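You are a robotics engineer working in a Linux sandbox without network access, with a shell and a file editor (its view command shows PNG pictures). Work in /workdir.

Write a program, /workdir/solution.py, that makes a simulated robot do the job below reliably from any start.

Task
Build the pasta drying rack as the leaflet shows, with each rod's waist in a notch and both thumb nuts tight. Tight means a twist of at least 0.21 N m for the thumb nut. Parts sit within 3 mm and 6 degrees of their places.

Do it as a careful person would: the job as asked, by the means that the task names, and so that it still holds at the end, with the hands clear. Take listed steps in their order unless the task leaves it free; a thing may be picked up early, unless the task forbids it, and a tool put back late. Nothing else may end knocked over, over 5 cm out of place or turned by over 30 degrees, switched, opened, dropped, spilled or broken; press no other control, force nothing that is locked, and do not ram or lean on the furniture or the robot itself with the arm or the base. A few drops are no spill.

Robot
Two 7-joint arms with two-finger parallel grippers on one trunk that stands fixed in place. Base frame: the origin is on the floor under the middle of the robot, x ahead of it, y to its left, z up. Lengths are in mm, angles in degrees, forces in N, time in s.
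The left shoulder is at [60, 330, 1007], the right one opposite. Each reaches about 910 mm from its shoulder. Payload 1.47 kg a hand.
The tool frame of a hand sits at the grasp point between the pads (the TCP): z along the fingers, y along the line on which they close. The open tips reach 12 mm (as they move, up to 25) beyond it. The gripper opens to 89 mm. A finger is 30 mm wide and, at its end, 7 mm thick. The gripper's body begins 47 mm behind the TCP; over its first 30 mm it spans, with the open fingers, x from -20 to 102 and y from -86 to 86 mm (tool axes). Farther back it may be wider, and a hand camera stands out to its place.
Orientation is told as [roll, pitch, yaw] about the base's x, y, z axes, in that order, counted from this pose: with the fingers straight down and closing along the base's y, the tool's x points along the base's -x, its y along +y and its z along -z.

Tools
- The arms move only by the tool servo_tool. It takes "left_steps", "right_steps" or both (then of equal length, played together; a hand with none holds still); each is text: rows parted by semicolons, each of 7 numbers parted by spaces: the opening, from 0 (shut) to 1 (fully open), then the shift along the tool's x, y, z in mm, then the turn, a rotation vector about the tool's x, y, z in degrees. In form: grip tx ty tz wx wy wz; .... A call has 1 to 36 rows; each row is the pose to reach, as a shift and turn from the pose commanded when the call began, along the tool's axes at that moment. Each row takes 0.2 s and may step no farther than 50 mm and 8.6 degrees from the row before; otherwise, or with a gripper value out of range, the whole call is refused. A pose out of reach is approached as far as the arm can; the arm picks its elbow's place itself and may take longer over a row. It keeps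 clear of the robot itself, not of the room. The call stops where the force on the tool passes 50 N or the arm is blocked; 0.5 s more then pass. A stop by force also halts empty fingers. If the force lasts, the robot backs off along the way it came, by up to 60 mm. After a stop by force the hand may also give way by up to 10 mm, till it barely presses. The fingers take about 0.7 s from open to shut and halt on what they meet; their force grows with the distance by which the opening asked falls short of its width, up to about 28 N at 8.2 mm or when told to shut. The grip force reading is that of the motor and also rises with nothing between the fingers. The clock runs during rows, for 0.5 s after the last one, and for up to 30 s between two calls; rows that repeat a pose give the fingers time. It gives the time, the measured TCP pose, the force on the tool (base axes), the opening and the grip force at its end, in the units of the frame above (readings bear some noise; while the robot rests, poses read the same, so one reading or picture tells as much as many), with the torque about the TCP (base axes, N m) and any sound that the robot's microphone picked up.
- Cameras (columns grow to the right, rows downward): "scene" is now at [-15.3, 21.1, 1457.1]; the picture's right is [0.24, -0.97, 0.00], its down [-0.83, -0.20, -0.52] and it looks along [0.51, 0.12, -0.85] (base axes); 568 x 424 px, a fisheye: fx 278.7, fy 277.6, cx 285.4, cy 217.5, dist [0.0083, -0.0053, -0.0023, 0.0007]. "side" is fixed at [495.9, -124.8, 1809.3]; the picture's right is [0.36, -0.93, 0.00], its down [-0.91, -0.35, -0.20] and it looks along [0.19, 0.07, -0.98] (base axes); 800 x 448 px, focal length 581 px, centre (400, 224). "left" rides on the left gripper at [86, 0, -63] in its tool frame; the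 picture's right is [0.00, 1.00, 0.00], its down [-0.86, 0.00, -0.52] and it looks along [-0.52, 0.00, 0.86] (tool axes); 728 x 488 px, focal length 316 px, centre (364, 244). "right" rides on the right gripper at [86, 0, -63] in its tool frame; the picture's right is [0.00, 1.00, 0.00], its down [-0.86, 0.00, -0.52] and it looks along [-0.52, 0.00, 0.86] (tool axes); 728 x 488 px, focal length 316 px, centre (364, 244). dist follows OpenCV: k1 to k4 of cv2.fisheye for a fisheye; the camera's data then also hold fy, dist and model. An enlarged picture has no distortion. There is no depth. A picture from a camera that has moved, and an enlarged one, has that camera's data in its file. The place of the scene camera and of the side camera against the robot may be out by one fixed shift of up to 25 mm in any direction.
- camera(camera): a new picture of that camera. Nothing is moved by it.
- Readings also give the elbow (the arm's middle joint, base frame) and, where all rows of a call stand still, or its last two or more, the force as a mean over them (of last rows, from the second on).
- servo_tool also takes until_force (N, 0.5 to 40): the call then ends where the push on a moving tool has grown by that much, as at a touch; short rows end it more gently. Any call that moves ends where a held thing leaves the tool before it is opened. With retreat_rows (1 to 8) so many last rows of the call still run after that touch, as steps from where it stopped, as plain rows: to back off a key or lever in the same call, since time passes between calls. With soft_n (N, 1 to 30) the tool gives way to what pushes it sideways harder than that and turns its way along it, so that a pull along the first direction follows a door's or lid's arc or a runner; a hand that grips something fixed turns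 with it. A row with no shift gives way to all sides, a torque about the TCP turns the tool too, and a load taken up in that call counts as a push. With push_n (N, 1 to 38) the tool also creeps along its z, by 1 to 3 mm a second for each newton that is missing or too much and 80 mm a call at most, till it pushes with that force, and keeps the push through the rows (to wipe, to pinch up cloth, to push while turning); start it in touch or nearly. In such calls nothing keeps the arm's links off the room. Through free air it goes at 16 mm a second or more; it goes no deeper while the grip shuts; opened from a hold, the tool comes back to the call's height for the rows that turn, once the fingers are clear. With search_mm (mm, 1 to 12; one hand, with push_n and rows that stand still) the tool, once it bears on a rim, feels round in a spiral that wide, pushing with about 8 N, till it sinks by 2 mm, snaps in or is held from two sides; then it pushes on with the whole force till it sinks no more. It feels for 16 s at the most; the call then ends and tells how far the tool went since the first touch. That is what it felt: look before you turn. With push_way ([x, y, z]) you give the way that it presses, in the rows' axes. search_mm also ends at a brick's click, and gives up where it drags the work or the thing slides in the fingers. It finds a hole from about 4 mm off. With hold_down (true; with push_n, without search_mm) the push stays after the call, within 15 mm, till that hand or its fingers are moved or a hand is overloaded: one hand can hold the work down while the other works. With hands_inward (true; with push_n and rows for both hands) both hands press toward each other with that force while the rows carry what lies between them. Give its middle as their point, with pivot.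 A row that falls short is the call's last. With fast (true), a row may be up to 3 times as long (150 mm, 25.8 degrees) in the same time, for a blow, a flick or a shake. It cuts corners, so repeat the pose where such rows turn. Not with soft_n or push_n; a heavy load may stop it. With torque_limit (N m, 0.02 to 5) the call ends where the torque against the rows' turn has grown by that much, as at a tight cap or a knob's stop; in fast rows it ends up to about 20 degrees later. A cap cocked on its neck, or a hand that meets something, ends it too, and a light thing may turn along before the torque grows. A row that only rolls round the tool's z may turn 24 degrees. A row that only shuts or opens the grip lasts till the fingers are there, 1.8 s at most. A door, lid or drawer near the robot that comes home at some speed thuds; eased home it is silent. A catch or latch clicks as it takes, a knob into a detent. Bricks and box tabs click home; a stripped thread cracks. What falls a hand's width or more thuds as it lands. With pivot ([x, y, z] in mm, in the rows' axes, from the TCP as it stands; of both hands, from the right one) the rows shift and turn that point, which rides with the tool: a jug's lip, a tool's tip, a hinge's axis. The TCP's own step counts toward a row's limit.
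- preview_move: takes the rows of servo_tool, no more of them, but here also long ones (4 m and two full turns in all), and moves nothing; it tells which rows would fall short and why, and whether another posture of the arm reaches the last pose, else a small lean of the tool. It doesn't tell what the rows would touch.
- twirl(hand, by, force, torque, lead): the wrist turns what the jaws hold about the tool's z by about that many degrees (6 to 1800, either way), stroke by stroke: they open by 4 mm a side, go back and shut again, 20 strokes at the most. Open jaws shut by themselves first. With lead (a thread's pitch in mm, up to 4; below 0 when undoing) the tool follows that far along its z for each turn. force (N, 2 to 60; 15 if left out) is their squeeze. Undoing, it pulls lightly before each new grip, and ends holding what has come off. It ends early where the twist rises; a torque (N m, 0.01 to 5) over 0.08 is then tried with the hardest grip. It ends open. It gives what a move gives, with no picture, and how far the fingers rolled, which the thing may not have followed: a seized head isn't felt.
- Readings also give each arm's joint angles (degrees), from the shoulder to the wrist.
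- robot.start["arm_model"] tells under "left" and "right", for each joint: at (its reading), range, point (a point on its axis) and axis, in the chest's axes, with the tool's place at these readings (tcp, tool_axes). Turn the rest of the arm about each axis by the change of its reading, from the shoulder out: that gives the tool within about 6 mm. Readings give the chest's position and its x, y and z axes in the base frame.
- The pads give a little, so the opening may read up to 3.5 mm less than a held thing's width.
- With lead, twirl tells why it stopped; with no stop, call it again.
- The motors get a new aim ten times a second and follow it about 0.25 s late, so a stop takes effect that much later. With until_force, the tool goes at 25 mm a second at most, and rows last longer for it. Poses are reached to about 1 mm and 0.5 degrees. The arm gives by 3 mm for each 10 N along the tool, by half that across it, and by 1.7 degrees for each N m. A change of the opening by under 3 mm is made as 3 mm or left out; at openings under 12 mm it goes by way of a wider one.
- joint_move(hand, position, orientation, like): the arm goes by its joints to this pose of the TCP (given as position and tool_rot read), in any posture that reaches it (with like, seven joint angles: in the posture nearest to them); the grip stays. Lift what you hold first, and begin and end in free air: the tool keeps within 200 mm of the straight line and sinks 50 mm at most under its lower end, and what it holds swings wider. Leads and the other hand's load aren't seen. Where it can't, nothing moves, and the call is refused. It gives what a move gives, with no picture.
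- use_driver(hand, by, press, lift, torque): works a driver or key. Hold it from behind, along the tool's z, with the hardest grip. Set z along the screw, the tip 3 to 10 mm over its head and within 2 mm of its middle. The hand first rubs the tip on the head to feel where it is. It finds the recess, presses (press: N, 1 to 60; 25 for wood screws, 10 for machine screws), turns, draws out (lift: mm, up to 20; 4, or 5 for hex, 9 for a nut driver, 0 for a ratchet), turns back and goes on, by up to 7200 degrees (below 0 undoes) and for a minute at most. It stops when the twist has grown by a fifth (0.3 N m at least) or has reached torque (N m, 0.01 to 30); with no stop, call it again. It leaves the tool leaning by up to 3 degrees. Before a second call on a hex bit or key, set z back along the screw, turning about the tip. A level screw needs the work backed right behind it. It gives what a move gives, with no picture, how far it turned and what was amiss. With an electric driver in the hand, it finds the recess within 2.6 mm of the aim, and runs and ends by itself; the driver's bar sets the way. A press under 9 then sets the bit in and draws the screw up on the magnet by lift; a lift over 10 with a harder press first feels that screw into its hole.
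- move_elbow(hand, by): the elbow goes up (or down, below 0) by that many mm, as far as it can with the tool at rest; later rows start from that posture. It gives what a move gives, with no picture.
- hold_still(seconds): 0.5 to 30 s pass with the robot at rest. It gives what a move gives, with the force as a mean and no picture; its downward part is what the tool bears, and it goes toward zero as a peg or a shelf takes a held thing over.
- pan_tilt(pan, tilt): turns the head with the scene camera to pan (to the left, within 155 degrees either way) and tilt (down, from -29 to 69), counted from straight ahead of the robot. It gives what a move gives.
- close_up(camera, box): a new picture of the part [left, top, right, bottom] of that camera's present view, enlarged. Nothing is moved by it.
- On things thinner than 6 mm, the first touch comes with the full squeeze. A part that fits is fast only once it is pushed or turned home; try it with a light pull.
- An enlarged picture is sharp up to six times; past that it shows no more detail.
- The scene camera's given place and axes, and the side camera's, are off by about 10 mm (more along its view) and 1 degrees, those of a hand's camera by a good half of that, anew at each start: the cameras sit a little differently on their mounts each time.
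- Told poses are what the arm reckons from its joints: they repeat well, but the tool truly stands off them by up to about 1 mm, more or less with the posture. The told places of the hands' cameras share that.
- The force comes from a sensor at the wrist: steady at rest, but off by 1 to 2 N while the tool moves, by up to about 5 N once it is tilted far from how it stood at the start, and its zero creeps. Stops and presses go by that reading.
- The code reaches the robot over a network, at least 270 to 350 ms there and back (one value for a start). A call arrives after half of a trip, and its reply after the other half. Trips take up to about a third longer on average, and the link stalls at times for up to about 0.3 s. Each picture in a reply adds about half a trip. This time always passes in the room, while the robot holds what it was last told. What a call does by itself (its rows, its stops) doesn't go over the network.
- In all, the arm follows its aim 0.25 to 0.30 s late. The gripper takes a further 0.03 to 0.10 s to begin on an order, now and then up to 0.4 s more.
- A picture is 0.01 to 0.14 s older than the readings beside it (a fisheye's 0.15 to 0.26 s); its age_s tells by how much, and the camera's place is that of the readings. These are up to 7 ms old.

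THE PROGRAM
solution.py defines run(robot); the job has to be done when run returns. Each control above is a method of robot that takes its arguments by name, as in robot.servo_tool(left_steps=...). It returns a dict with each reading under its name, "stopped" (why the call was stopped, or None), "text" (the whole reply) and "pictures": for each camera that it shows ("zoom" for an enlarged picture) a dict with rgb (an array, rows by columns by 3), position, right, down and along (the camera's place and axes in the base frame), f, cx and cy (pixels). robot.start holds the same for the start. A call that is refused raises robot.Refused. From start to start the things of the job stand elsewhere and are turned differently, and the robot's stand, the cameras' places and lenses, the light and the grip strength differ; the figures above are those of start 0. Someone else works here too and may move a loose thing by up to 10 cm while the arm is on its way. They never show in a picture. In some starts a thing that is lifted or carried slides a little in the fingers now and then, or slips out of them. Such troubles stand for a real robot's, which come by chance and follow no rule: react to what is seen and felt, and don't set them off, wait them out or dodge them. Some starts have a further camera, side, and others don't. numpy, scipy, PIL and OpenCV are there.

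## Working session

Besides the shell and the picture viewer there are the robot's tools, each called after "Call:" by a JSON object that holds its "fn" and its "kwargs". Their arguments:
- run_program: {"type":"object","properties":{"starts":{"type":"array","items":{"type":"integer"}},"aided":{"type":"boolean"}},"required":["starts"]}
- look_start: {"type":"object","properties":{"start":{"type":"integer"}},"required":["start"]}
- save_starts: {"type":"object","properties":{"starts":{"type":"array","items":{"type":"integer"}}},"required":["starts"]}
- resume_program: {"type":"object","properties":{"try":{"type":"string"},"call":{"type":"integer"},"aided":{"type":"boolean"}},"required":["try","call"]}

Start 0 reads:
time_s: 0.0
left_position: [460.5, 266.7, 1042.1]
left_tool_rot: [0.0, 0.0, -0.1]
left_force: [0.0, 0.0, 0.0]
left_ft_torque: [0.0, 0.0, 0.0]
left_gripper_width: 88.7
left_finger_force: 0.1
left_joint angles: [71.8, -25.7, -51.9, 118.6, -20.4, 78.7, -153.1]
left_elbow: [68.8, 436.0, 1285.0]
right_position: [428.4, -175.4, 1077.0]
right_tool_rot: [0.0, -0.1, -0.1]
right_force: [0.0, 0.0, 0.0]
right_ft_torque: [0.0, 0.0, 0.0]
right_gripper_width: 88.7
right_finger_force: 0.0
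right_joint angles: [83.6, -25.9, -48.3, 114.0, -19.2, 84.1, -139.6]
right_elbow: [88.2, -429.9, 1285.9]
chest position: [-0.2, 0.1, 1007.0]
chest axes: [[1.0, -0.0004, 0.0], [0.0004, 1.0, 0.0], [0.0, 0.0, 1.0]]
head pan, tilt: [13.7, 58.6]
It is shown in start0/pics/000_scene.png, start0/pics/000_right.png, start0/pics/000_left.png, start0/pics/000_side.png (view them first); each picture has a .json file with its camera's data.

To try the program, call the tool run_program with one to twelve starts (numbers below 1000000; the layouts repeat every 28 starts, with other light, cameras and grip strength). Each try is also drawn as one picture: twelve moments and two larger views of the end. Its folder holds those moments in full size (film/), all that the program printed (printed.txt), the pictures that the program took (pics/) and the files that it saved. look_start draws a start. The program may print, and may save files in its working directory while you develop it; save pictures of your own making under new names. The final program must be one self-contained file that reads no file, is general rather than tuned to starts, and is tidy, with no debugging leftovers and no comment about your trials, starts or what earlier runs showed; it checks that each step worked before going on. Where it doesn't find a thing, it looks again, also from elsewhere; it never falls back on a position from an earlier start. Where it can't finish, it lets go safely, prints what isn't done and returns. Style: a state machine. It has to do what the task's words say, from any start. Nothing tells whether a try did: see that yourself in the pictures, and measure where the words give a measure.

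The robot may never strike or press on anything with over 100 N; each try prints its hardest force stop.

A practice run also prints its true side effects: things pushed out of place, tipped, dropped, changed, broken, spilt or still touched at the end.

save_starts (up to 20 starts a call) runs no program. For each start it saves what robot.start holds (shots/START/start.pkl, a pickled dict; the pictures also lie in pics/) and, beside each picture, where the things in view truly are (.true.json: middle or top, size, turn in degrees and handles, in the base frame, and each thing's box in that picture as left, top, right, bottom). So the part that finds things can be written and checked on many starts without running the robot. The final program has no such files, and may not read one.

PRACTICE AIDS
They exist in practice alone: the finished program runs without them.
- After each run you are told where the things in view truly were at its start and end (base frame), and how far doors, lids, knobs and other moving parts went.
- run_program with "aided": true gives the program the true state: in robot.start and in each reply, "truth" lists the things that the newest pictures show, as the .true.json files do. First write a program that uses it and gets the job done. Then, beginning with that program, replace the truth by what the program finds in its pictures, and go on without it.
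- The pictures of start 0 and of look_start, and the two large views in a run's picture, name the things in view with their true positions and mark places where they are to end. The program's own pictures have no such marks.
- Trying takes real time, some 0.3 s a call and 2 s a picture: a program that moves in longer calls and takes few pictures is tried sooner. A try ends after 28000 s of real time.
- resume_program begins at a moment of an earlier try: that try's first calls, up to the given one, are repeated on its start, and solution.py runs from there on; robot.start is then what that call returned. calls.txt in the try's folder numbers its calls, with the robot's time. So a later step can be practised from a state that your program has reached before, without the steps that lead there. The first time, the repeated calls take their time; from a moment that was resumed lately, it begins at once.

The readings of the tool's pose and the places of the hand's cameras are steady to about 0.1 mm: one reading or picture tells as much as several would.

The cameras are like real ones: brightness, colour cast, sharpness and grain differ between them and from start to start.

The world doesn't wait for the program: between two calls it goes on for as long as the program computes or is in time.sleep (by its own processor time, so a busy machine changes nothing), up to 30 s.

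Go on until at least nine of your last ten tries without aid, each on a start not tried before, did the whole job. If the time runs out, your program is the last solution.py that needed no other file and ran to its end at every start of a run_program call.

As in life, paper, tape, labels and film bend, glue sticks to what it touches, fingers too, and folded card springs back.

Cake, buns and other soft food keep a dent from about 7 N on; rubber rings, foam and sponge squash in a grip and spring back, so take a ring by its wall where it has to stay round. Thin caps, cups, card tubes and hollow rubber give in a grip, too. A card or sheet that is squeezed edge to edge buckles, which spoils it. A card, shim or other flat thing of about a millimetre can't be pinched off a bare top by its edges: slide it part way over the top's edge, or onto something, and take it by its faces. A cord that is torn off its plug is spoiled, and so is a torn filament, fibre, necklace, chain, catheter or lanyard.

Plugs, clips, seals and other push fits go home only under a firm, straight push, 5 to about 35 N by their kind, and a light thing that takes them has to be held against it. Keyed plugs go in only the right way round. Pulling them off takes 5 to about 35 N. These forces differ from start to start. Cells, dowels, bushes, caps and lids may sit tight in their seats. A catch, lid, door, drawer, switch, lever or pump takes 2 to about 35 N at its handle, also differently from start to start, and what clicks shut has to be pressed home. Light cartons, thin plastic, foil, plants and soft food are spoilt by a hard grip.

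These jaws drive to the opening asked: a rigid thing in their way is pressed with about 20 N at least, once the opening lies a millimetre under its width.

```bash
cd /workdir && ls -laR . | head -50 && cat start0/pics/*.json && nproc && free -g && python3 -c "import cv2, scipy, numpy; print(cv2.__version__, scipy.__version__, numpy.__version__)"
```

```text
.:
total 16
drwxr-xr-x  4 agent agent 4096 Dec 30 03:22 .
drwxr-xr-x 22 root  root  4096 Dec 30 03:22 ..
drwxr-xr-x  2 agent agent 4096 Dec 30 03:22 pics
drwxr-xr-x  3 agent agent 4096 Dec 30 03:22 start0

./pics:
total 8
drwxr-xr-x 2 agent agent 4096 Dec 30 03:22 .
drwxr-xr-x 4 agent agent 4096 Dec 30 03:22 ..

./start0:
total 12
drwxr-xr-x 3 agent agent 4096 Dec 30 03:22 .
drwxr-xr-x 4 agent agent 4096 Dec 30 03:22 ..
drwxr-xr-x 2 agent agent 4096 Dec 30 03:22 pics

./start0/pics:
total 1908
drwxr-xr-x 2 agent agent   4096 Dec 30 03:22 .
drwxr-xr-x 3 agent agent   4096 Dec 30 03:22 ..
-rw-r--r-- 1 agent agent    193 Jan  1  1970 000_left.json
-rw-r--r-- 1 agent agent 470568 Jan  1  1970 000_left.png
-rw-r--r-- 1 agent agent    195 Jan  1  1970 000_right.json
-rw-r--r-- 1 agent agent 467714 Jan  1  1970 000_right.png
-rw-r--r-- 1 agent agent    269 Jan  1  1970 000_scene.json
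-rw-r--r-- 1 agent agent 363283 Jan  1  1970 000_scene.png
-rw-r--r-- 1 agent agent    195 Jan  1  1970 000_side.json
-rw-r--r-- 1 agent agent 618630 Jan  1  1970 000_side.png
{"position": [375.0, 266.1, 1104.1], "right": [0.0009, 1.0, 0.0007], "down": [0.8564, -0.0012, 0.5162], "along": [0.5162, 0.0001, -0.8564], "f": 315.9, "cx": 364.0, "cy": 244.0, "age_s": 0.092}{"position": [341.9, -176.9, 1141.6], "right": [0.0012, 1.0, 0.0005], "down": [0.8555, -0.0013, 0.5179], "along": [0.5179, -0.0001, -0.8555], "f": 315.9, "cx": 364.0, "cy": 244.0, "age_s": 0.081}{"position": [-15.3, 21.1, 1457.1], "right": [0.236, -0.9718, 0.0], "down": [-0.829, -0.2013, -0.5217], "along": [0.5069, 0.1231, -0.8531], "f": 278.7, "cx": 285.4, "cy": 217.5, "fy": 277.6, "dist": [0.0083, -0.0053, -0.0023, 0.0007], "model": "fisheye", "age_s": 0.19}{"position": [495.9, -124.8, 1809.3], "right": [0.3602, -0.9329, 0.0], "down": [-0.9135, -0.3527, -0.2026], "along": [0.189, 0.073, -0.9793], "f": 581.1, "cx": 400.0, "cy": 224.0, "age_s": 0.066}2
               total        used        free      shared  buff/cache   available
Mem:               3           0           3           0           0           3
Swap:              0           0           0
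4.12.0 1.16.1 2.3.5
```

View /workdir/start0/pics/000_scene.png

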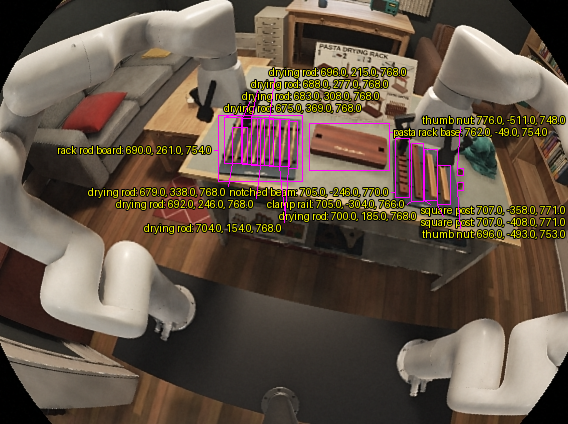

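View /workdir/start0/pics/000_right.png

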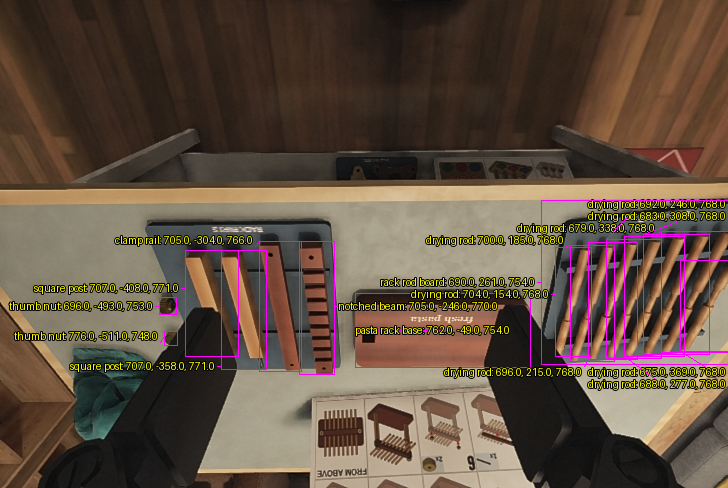

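View /workdir/start0/pics/000_left.png

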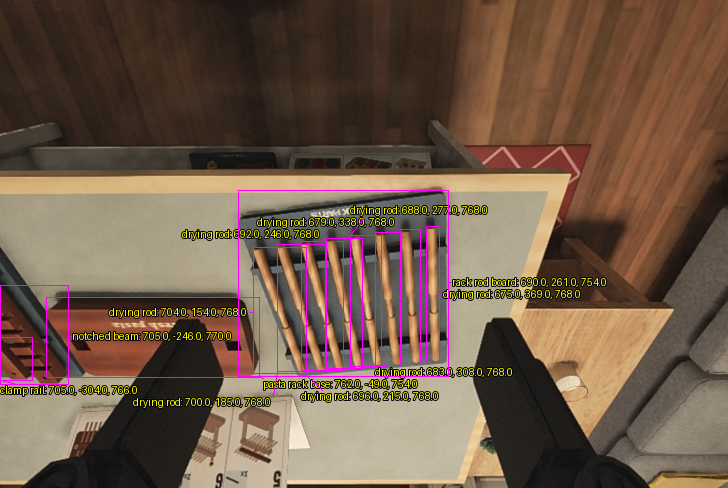

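View /workdir/start0/pics/000_side.png

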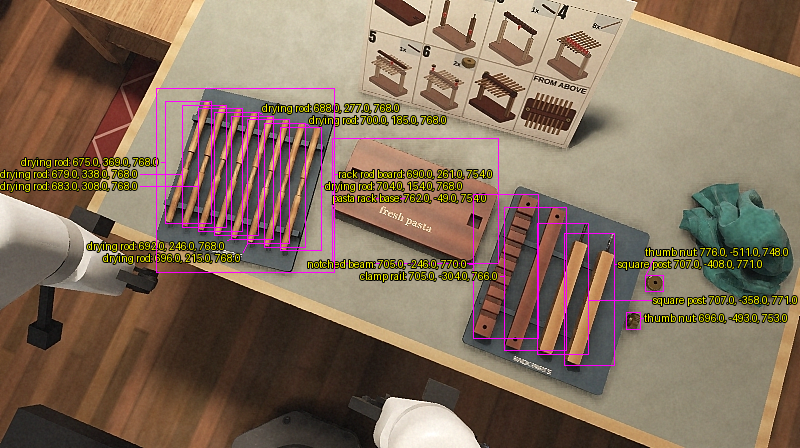

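Call:
{"fn": "save_starts", "kwargs": {"starts": [0,1,2,3,4,5,6,7,8,9,10,11,12,13]}}

```text
shots/0: start.pkl, pics/000_scene.true.json, pics/000_right.true.json, pics/000_left.true.json, pics/000_side.true.json
shots/1: start.pkl, pics/000_scene.true.json, pics/000_right.true.json, pics/000_left.true.json, pics/000_side.true.json
shots/2: start.pkl, pics/000_scene.true.json, pics/000_right.true.json, pics/000_left.true.json, pics/000_side.true.json
shots/3: start.pkl, pics/000_scene.true.json, pics/000_right.true.json, pics/000_left.true.json, pics/000_side.true.json
shots/4: start.pkl, pics/000_scene.true.json, pics/000_right.true.json, pics/000_left.true.json, pics/000_side.true.json
shots/5: start.pkl, pics/000_scene.true.json, pics/000_right.true.json, pics/000_left.true.json, pics/000_side.true.json
shots/6: start.pkl, pics/000_scene.true.json, pics/000_right.true.json, pics/000_left.true.json, pics/000_side.true.json
shots/7: start.pkl, pics/000_scene.true.json, pics/000_right.true.json, pics/000_left.true.json, pics/000_side.true.json
shots/8: start.pkl, pics/000_scene.true.json, pics/000_right.true.json, pics/000_left.true.json, pics/000_side.true.json
shots/9: start.pkl, pics/000_scene.true.json, pics/000_right.true.json, pics/000_left.true.json, pics/000_side.true.json
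shots/10: start.pkl, pics/000_scene.true.json, pics/000_right.true.json, pics/000_left.true.json, pics/000_side.true.json
shots/11: start.pkl, pics/000_scene.true.json, pics/000_right.true.json, pics/000_left.true.json, pics/000_side.true.json
shots/12: start.pkl, pics/000_scene.true.json, pics/000_right.true.json, pics/000_left.true.json, pics/000_side.true.json
shots/13: start.pkl, pics/000_scene.true.json, pics/000_right.true.json, pics/000_left.true.json, pics/000_side.true.json
```

```bash
cd /workdir && ls shots/0 shots/0/pics && cat shots/0/pics/000_side.true.json && python3 -c "
import pickle
d=pickle.load(open('shots/0/start.pkl','rb'))
for k,v in d.items():
    if k=='pictures':
        for c,p in v.items(): print(c,{a:(b if a!='rgb' else b.shape) for a,b in p.items()})
    else: print(k,':',v)
"
```

```text
shots/0:
pics
start.pkl

shots/0/pics:
000_left.json
000_left.png
000_left.true.json
000_right.json
000_right.png
000_right.true.json
000_scene.json
000_scene.png
000_scene.true.json
000_side.json
000_side.png
000_side.true.json
{"time_s": 0.0, "things": [{"name": "pasta rack base", "centre": [762.0, -49.0, 754.0], "size": [280.0, 150.0, 28.0], "yaw": -91.0, "tilt": 0, "foot_top_z": [740.0, 768.0], "box": [332, 138, 498, 263]}, {"name": "square post", "centre": [707.0, -358.0, 771.0], "size": [22.0, 22.0, 245.0], "yaw": -90.0, "tilt": 90, "foot_top_z": [760.0, 782.0], "box": [537, 223, 588, 354]}, {"name": "square post", "centre": [707.0, -408.0, 771.0], "size": [22.0, 22.0, 245.0], "yaw": -90.0, "tilt": 90, "foot_top_z": [760.0, 782.0], "box": [564, 233, 614, 365]}, {"name": "notched beam", "centre": [705.0, -246.0, 770.0], "size": [266.0, 30.0, 20.0], "yaw": 0.0, "tilt": 0, "foot_top_z": [760.0, 780.0], "box": [473, 194, 538, 338]}, {"name": "clamp rail",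 "centre": [705.0, -304.0, 766.0], "size": [266.0, 26.0, 12.0], "yaw": 0.0, "tilt": 0, "foot_top_z": [760.0, 772.0], "box": [504, 207, 566, 350]}, {"name": "drying rod", "centre": [675.0, 369.0, 768.0], "size": [12.0, 240.0, 12.0], "yaw": -82.0, "tilt": 0, "foot_top_z": [762.0, 774.0], "box": [165, 101, 211, 223]}, {"name": "drying rod", "centre": [679.0, 338.0, 768.0], "size": [12.0, 240.0, 12.0], "yaw": -82.0, "tilt": 0, "foot_top_z": [762.0, 774.0], "box": [182, 105, 226, 227]}, {"name": "drying rod", "centre": [683.0, 308.0, 768.0], "size": [12.0, 240.0, 12.0], "yaw": -82.0, "tilt": 0, "foot_top_z": [762.0, 774.0], "box": [198, 108, 242, 231]}, {"name": "drying rod", "centre": [688.0, 277.0, 768.0], "size": [12.0, 240.0, 12.0], "yaw": -82.0, "tilt": 0, "foot_top_z": [762.0, 774.0], "box": [214, 112, 258, 235]}, {"name": "drying rod", "centre": [692.0, 246.0, 768.0], "size": [12.0, 240.0, 12.0], "yaw": -82.0, "tilt": 0, "foot_top_z": [762.0, 774.0], "box": [231, 116, 273, 239]}, {"name": "drying rod", "centre": [696.0, 215.0, 768.0], "size": [12.0, 240.0, 12.0], "yaw": -82.0, "tilt": 0, "foot_top_z": [762.0, 774.0], "box": [247, 119, 289, 243]}, {"name": "drying rod", "centre": [700.0, 185.0, 768.0], "size": [12.0, 240.0, 12.0], "yaw": -82.0, "tilt": 0, "foot_top_z": [762.0, 774.0], "box": [264, 123, 305, 247]}, {"name": "drying rod", "centre": [704.0, 154.0, 768.0], "size": [12.0, 240.0, 12.0], "yaw": -82.0, "tilt": 0, "foot_top_z": [762.0, 774.0], "box": [280, 127, 321, 250]}, {"name": "thumb nut", "centre": [696.0, -493.0, 753.0], "size": [28.0, 28.0, 16.0], "yaw": -1.0, "tilt": 90, "foot_top_z": [735.0, 771.0], "box": [626, 312, 640, 329]}, {"name": "thumb nut", "centre": [776.0, -511.0, 748.0], "size": [28.0, 28.0, 16.0], "yaw": 28.0, "tilt": 0, "foot_top_z": [740.0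, 756.0], "box": [645, 275, 663, 291]}, {"name": "rack rod board", "centre": [690.0, 261.0, 754.0], "size": [260.0, 310.0, 28.0], "yaw": -82.0, "tilt": 0, "foot_top_z": [740.0, 768.0], "box": [156, 88, 334, 272]}]}stopped : None
text : time_s: 0.0
left_position: [460.5, 266.7, 1042.1]
left_tool_rot: [0.0, 0.0, -0.1]
left_force: [0.0, 0.0, 0.0]
left_ft_torque: [0.0, 0.0, 0.0]
left_gripper_width: 88.7
left_finger_force: 0.1
left_joint angles: [71.8, -25.7, -51.9, 118.6, -20.4, 78.7, -153.1]
left_elbow: [68.8, 436.0, 1285.0]
right_position: [428.4, -175.4, 1077.0]
right_tool_rot: [0.0, -0.1, -0.1]
right_force: [0.0, 0.0, 0.0]
right_ft_torque: [0.0, 0.0, 0.0]
right_gripper_width: 88.7
right_finger_force: 0.0
right_joint angles: [83.6, -25.9, -48.3, 114.0, -19.2, 84.1, -139.6]
right_elbow: [88.2, -429.9, 1285.9]
chest position: [-0.2, 0.1, 1007.0]
chest axes: [[1.0, -0.0004, 0.0], [0.0004, 1.0, 0.0], [0.0, 0.0, 1.0]]
head pan, tilt: [13.7, 58.6]
time_s : 0.0
left_position : [460.5, 266.7, 1042.1]
left_tool_rot : [0.0, 0.0, -0.1]
left_force : [0.0, 0.0, 0.0]
left_ft_torque : [0.0, 0.0, 0.0]
left_gripper_width : 88.7
left_finger_force : 0.1
left_joint angles : [71.8, -25.7, -51.9, 118.6, -20.4, 78.7, -153.1]
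left_elbow : [68.8, 436.0, 1285.0]
right_position : [428.4, -175.4, 1077.0]
right_tool_rot : [0.0, -0.1, -0.1]
right_force : [0.0, 0.0, 0.0]
right_ft_torque : [0.0, 0.0, 0.0]
right_gripper_width : 88.7
right_finger_force : 0.0
right_joint angles : [83.6, -25.9, -48.3, 114.0, -19.2, 84.1, -139.6]
right_elbow : [88.2, -429.9, 1285.9]
chest position : [-0.2, 0.1, 1007.0]
chest axes : [[1.0, -0.0004, 0.0], [0.0004, 1.0, 0.0], [0.0, 0.0, 1.0]]
head pan, tilt : [13.7, 58.6]
scene {'position': array([ -15.3,   21.1, 1457.1]), 'right': array([ 0.236 , -0.9718,  0.    ]), 'down': array([-0.829 , -0.2013, -0.5217]), 'along': array([ 0.5069,  0.1231, -0.8531]), 'f': 278.7, 'cx': 285.4, 'cy': 217.5, 'fy': 277.6, 'dist': array([ 0.0083, -0.0053, -0.0023,  0.0007]), 'model': 'fisheye', 'age_s': 0.19, 'rgb': (424, 568, 3)}
right {'position': array([ 341.9, -176.9, 1141.6]), 'right': array([1.2e-03, 1.0e+00, 5.0e-04]), 'down': array([ 0.8555, -0.0013,  0.5179]), 'along': array([ 5.179e-01, -1.000e-04, -8.555e-01]), 'f': 315.9, 'cx': 364.0, 'cy': 244.0, 'age_s': 0.081, 'rgb': (488, 728, 3)}
left {'position': array([ 375. ,  266.1, 1104.1]), 'right': array([9.e-04, 1.e+00, 7.e-04]), 'down': array([ 0.8564, -0.0012,  0.5162]), 'along': array([ 5.162e-01,  1.000e-04, -8.564e-01]), 'f': 315.9, 'cx': 364.0, 'cy': 244.0, 'age_s': 0.092, 'rgb': (488, 728, 3)}
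side {'position': array([ 495.9, -124.8, 1809.3]), 'right': array([ 0.3602, -0.9329,  0.    ]), 'down': array([-0.9135, -0.3527, -0.2026]), 'along': array([ 0.189 ,  0.073 , -0.9793]), 'f': 581.1, 'cx': 400.0, 'cy': 224.0, 'age_s': 0.066, 'rgb': (448, 800, 3)}
arm_model : {'left': {'at': [71.78, -25.74, -51.94, 118.61, -20.39, 78.7, -153.07], 'range': [[-175.0, 175.0], [-116.0, 118.0], [-175.0, 175.0], [-3.0, 181.0], [-175.0, 175.0], [-95.0, 178.0], [-175.0, 175.0]], 'point': [[60.0, 330.0, 0.0], [60.0, 330.0, 0.0], [20.2, 450.9, 263.9], [68.6, 436.1, 278.0], [392.9, 301.5, 281.9], [392.9, 301.5, 281.9], [460.6, 267.0, 184.9]], 'axis': [[0.0, 0.0, -1.0], [0.9499, 0.3126, 0.0], [0.1358, -0.4125, -0.9008], [0.3638, 0.8664, -0.3419], [-0.874, 0.4445, 0.1964], [0.4533, 0.8914, -0.0002], [0.0004, 0.0, 1.0]], 'slides': [False, False, False, False, False, False, False], 'tcp': [460.5, 267.0, 35.1], 'tool_axes': [[-1.0, 0.0005, 0.0004], [0.0005, 1.0, 0.0], [-0.0004, 0.0, -1.0]]}, 'right': {'at': [83.58, -25.88, -48.32, 114.04, -19.19, 84.11, -139.64], 'range': [[-175.0, 175.0], [-116.0, 118.0], [-175.0, 175.0], [-3.0, 181.0], [-175.0, 175.0], [-95.0, 178.0], [-175.0, 175.0]], 'point': [[60.0, -330.0, 0.0], [60.0, -330.0, 0.0], [45.7, -457.1, 263.6], [88.2, -430.3, 278.8], [370.1, -224.5, 316.9], [370.1, -224.5, 316.9], [428.2, -175.3, 220.0]], 'axis': [[0.0, 0.0, 1.0], [-0.9937, 0.1118, 0.0], [-0.0488, -0.4338, 0.8997], [-0.5857, 0.7421, 0.326], [0.7588, 0.6434, -0.1014], [-0.6468, 0.7626, -0.0009], [0.0015, 0.0, -1.0]], 'slides': [False, False, False, False, False, False, False], 'tcp': [428.5, -175.3, 70.2], 'tool_axes': [[-1.0, 0.001, -0.0015], [0.001, 1.0, 0.0], [0.0015, 0.0, -1.0]]}}
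```

Call:
{"fn": "save_starts", "kwargs": {"starts": [14,15,16,17,18,19,20,21,22,23,24,25,26,27]}}

```text
shots/14: start.pkl, pics/000_scene.true.json, pics/000_right.true.json, pics/000_left.true.json, pics/000_side.true.json
shots/15: start.pkl, pics/000_scene.true.json, pics/000_right.true.json, pics/000_left.true.json, pics/000_side.true.json
shots/16: start.pkl, pics/000_scene.true.json, pics/000_right.true.json, pics/000_left.true.json, pics/000_side.true.json
shots/17: start.pkl, pics/000_scene.true.json, pics/000_right.true.json, pics/000_left.true.json, pics/000_side.true.json
shots/18: start.pkl, pics/000_scene.true.json, pics/000_right.true.json, pics/000_left.true.json, pics/000_side.true.json
shots/19: start.pkl, pics/000_scene.true.json, pics/000_right.true.json, pics/000_left.true.json, pics/000_side.true.json
shots/20: start.pkl, pics/000_scene.true.json, pics/000_right.true.json, pics/000_left.true.json, pics/000_side.true.json
shots/21: start.pkl, pics/000_scene.true.json, pics/000_right.true.json, pics/000_left.true.json, pics/000_side.true.json
shots/22: start.pkl, pics/000_scene.true.json, pics/000_right.true.json, pics/000_left.true.json, pics/000_side.true.json
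shots/23: start.pkl, pics/000_scene.true.json, pics/000_right.true.json, pics/000_left.true.json, pics/000_side.true.json
shots/24: start.pkl, pics/000_scene.true.json, pics/000_right.true.json, pics/000_left.true.json, pics/000_side.true.json
shots/25: start.pkl, pics/000_scene.true.json, pics/000_right.true.json, pics/000_left.true.json, pics/000_side.true.json
shots/26: start.pkl, pics/000_scene.true.json, pics/000_right.true.json, pics/000_left.true.json, pics/000_side.true.json
shots/27: start.pkl, pics/000_scene.true.json, pics/000_right.true.json, pics/000_left.true.json, pics/000_side.true.json
```

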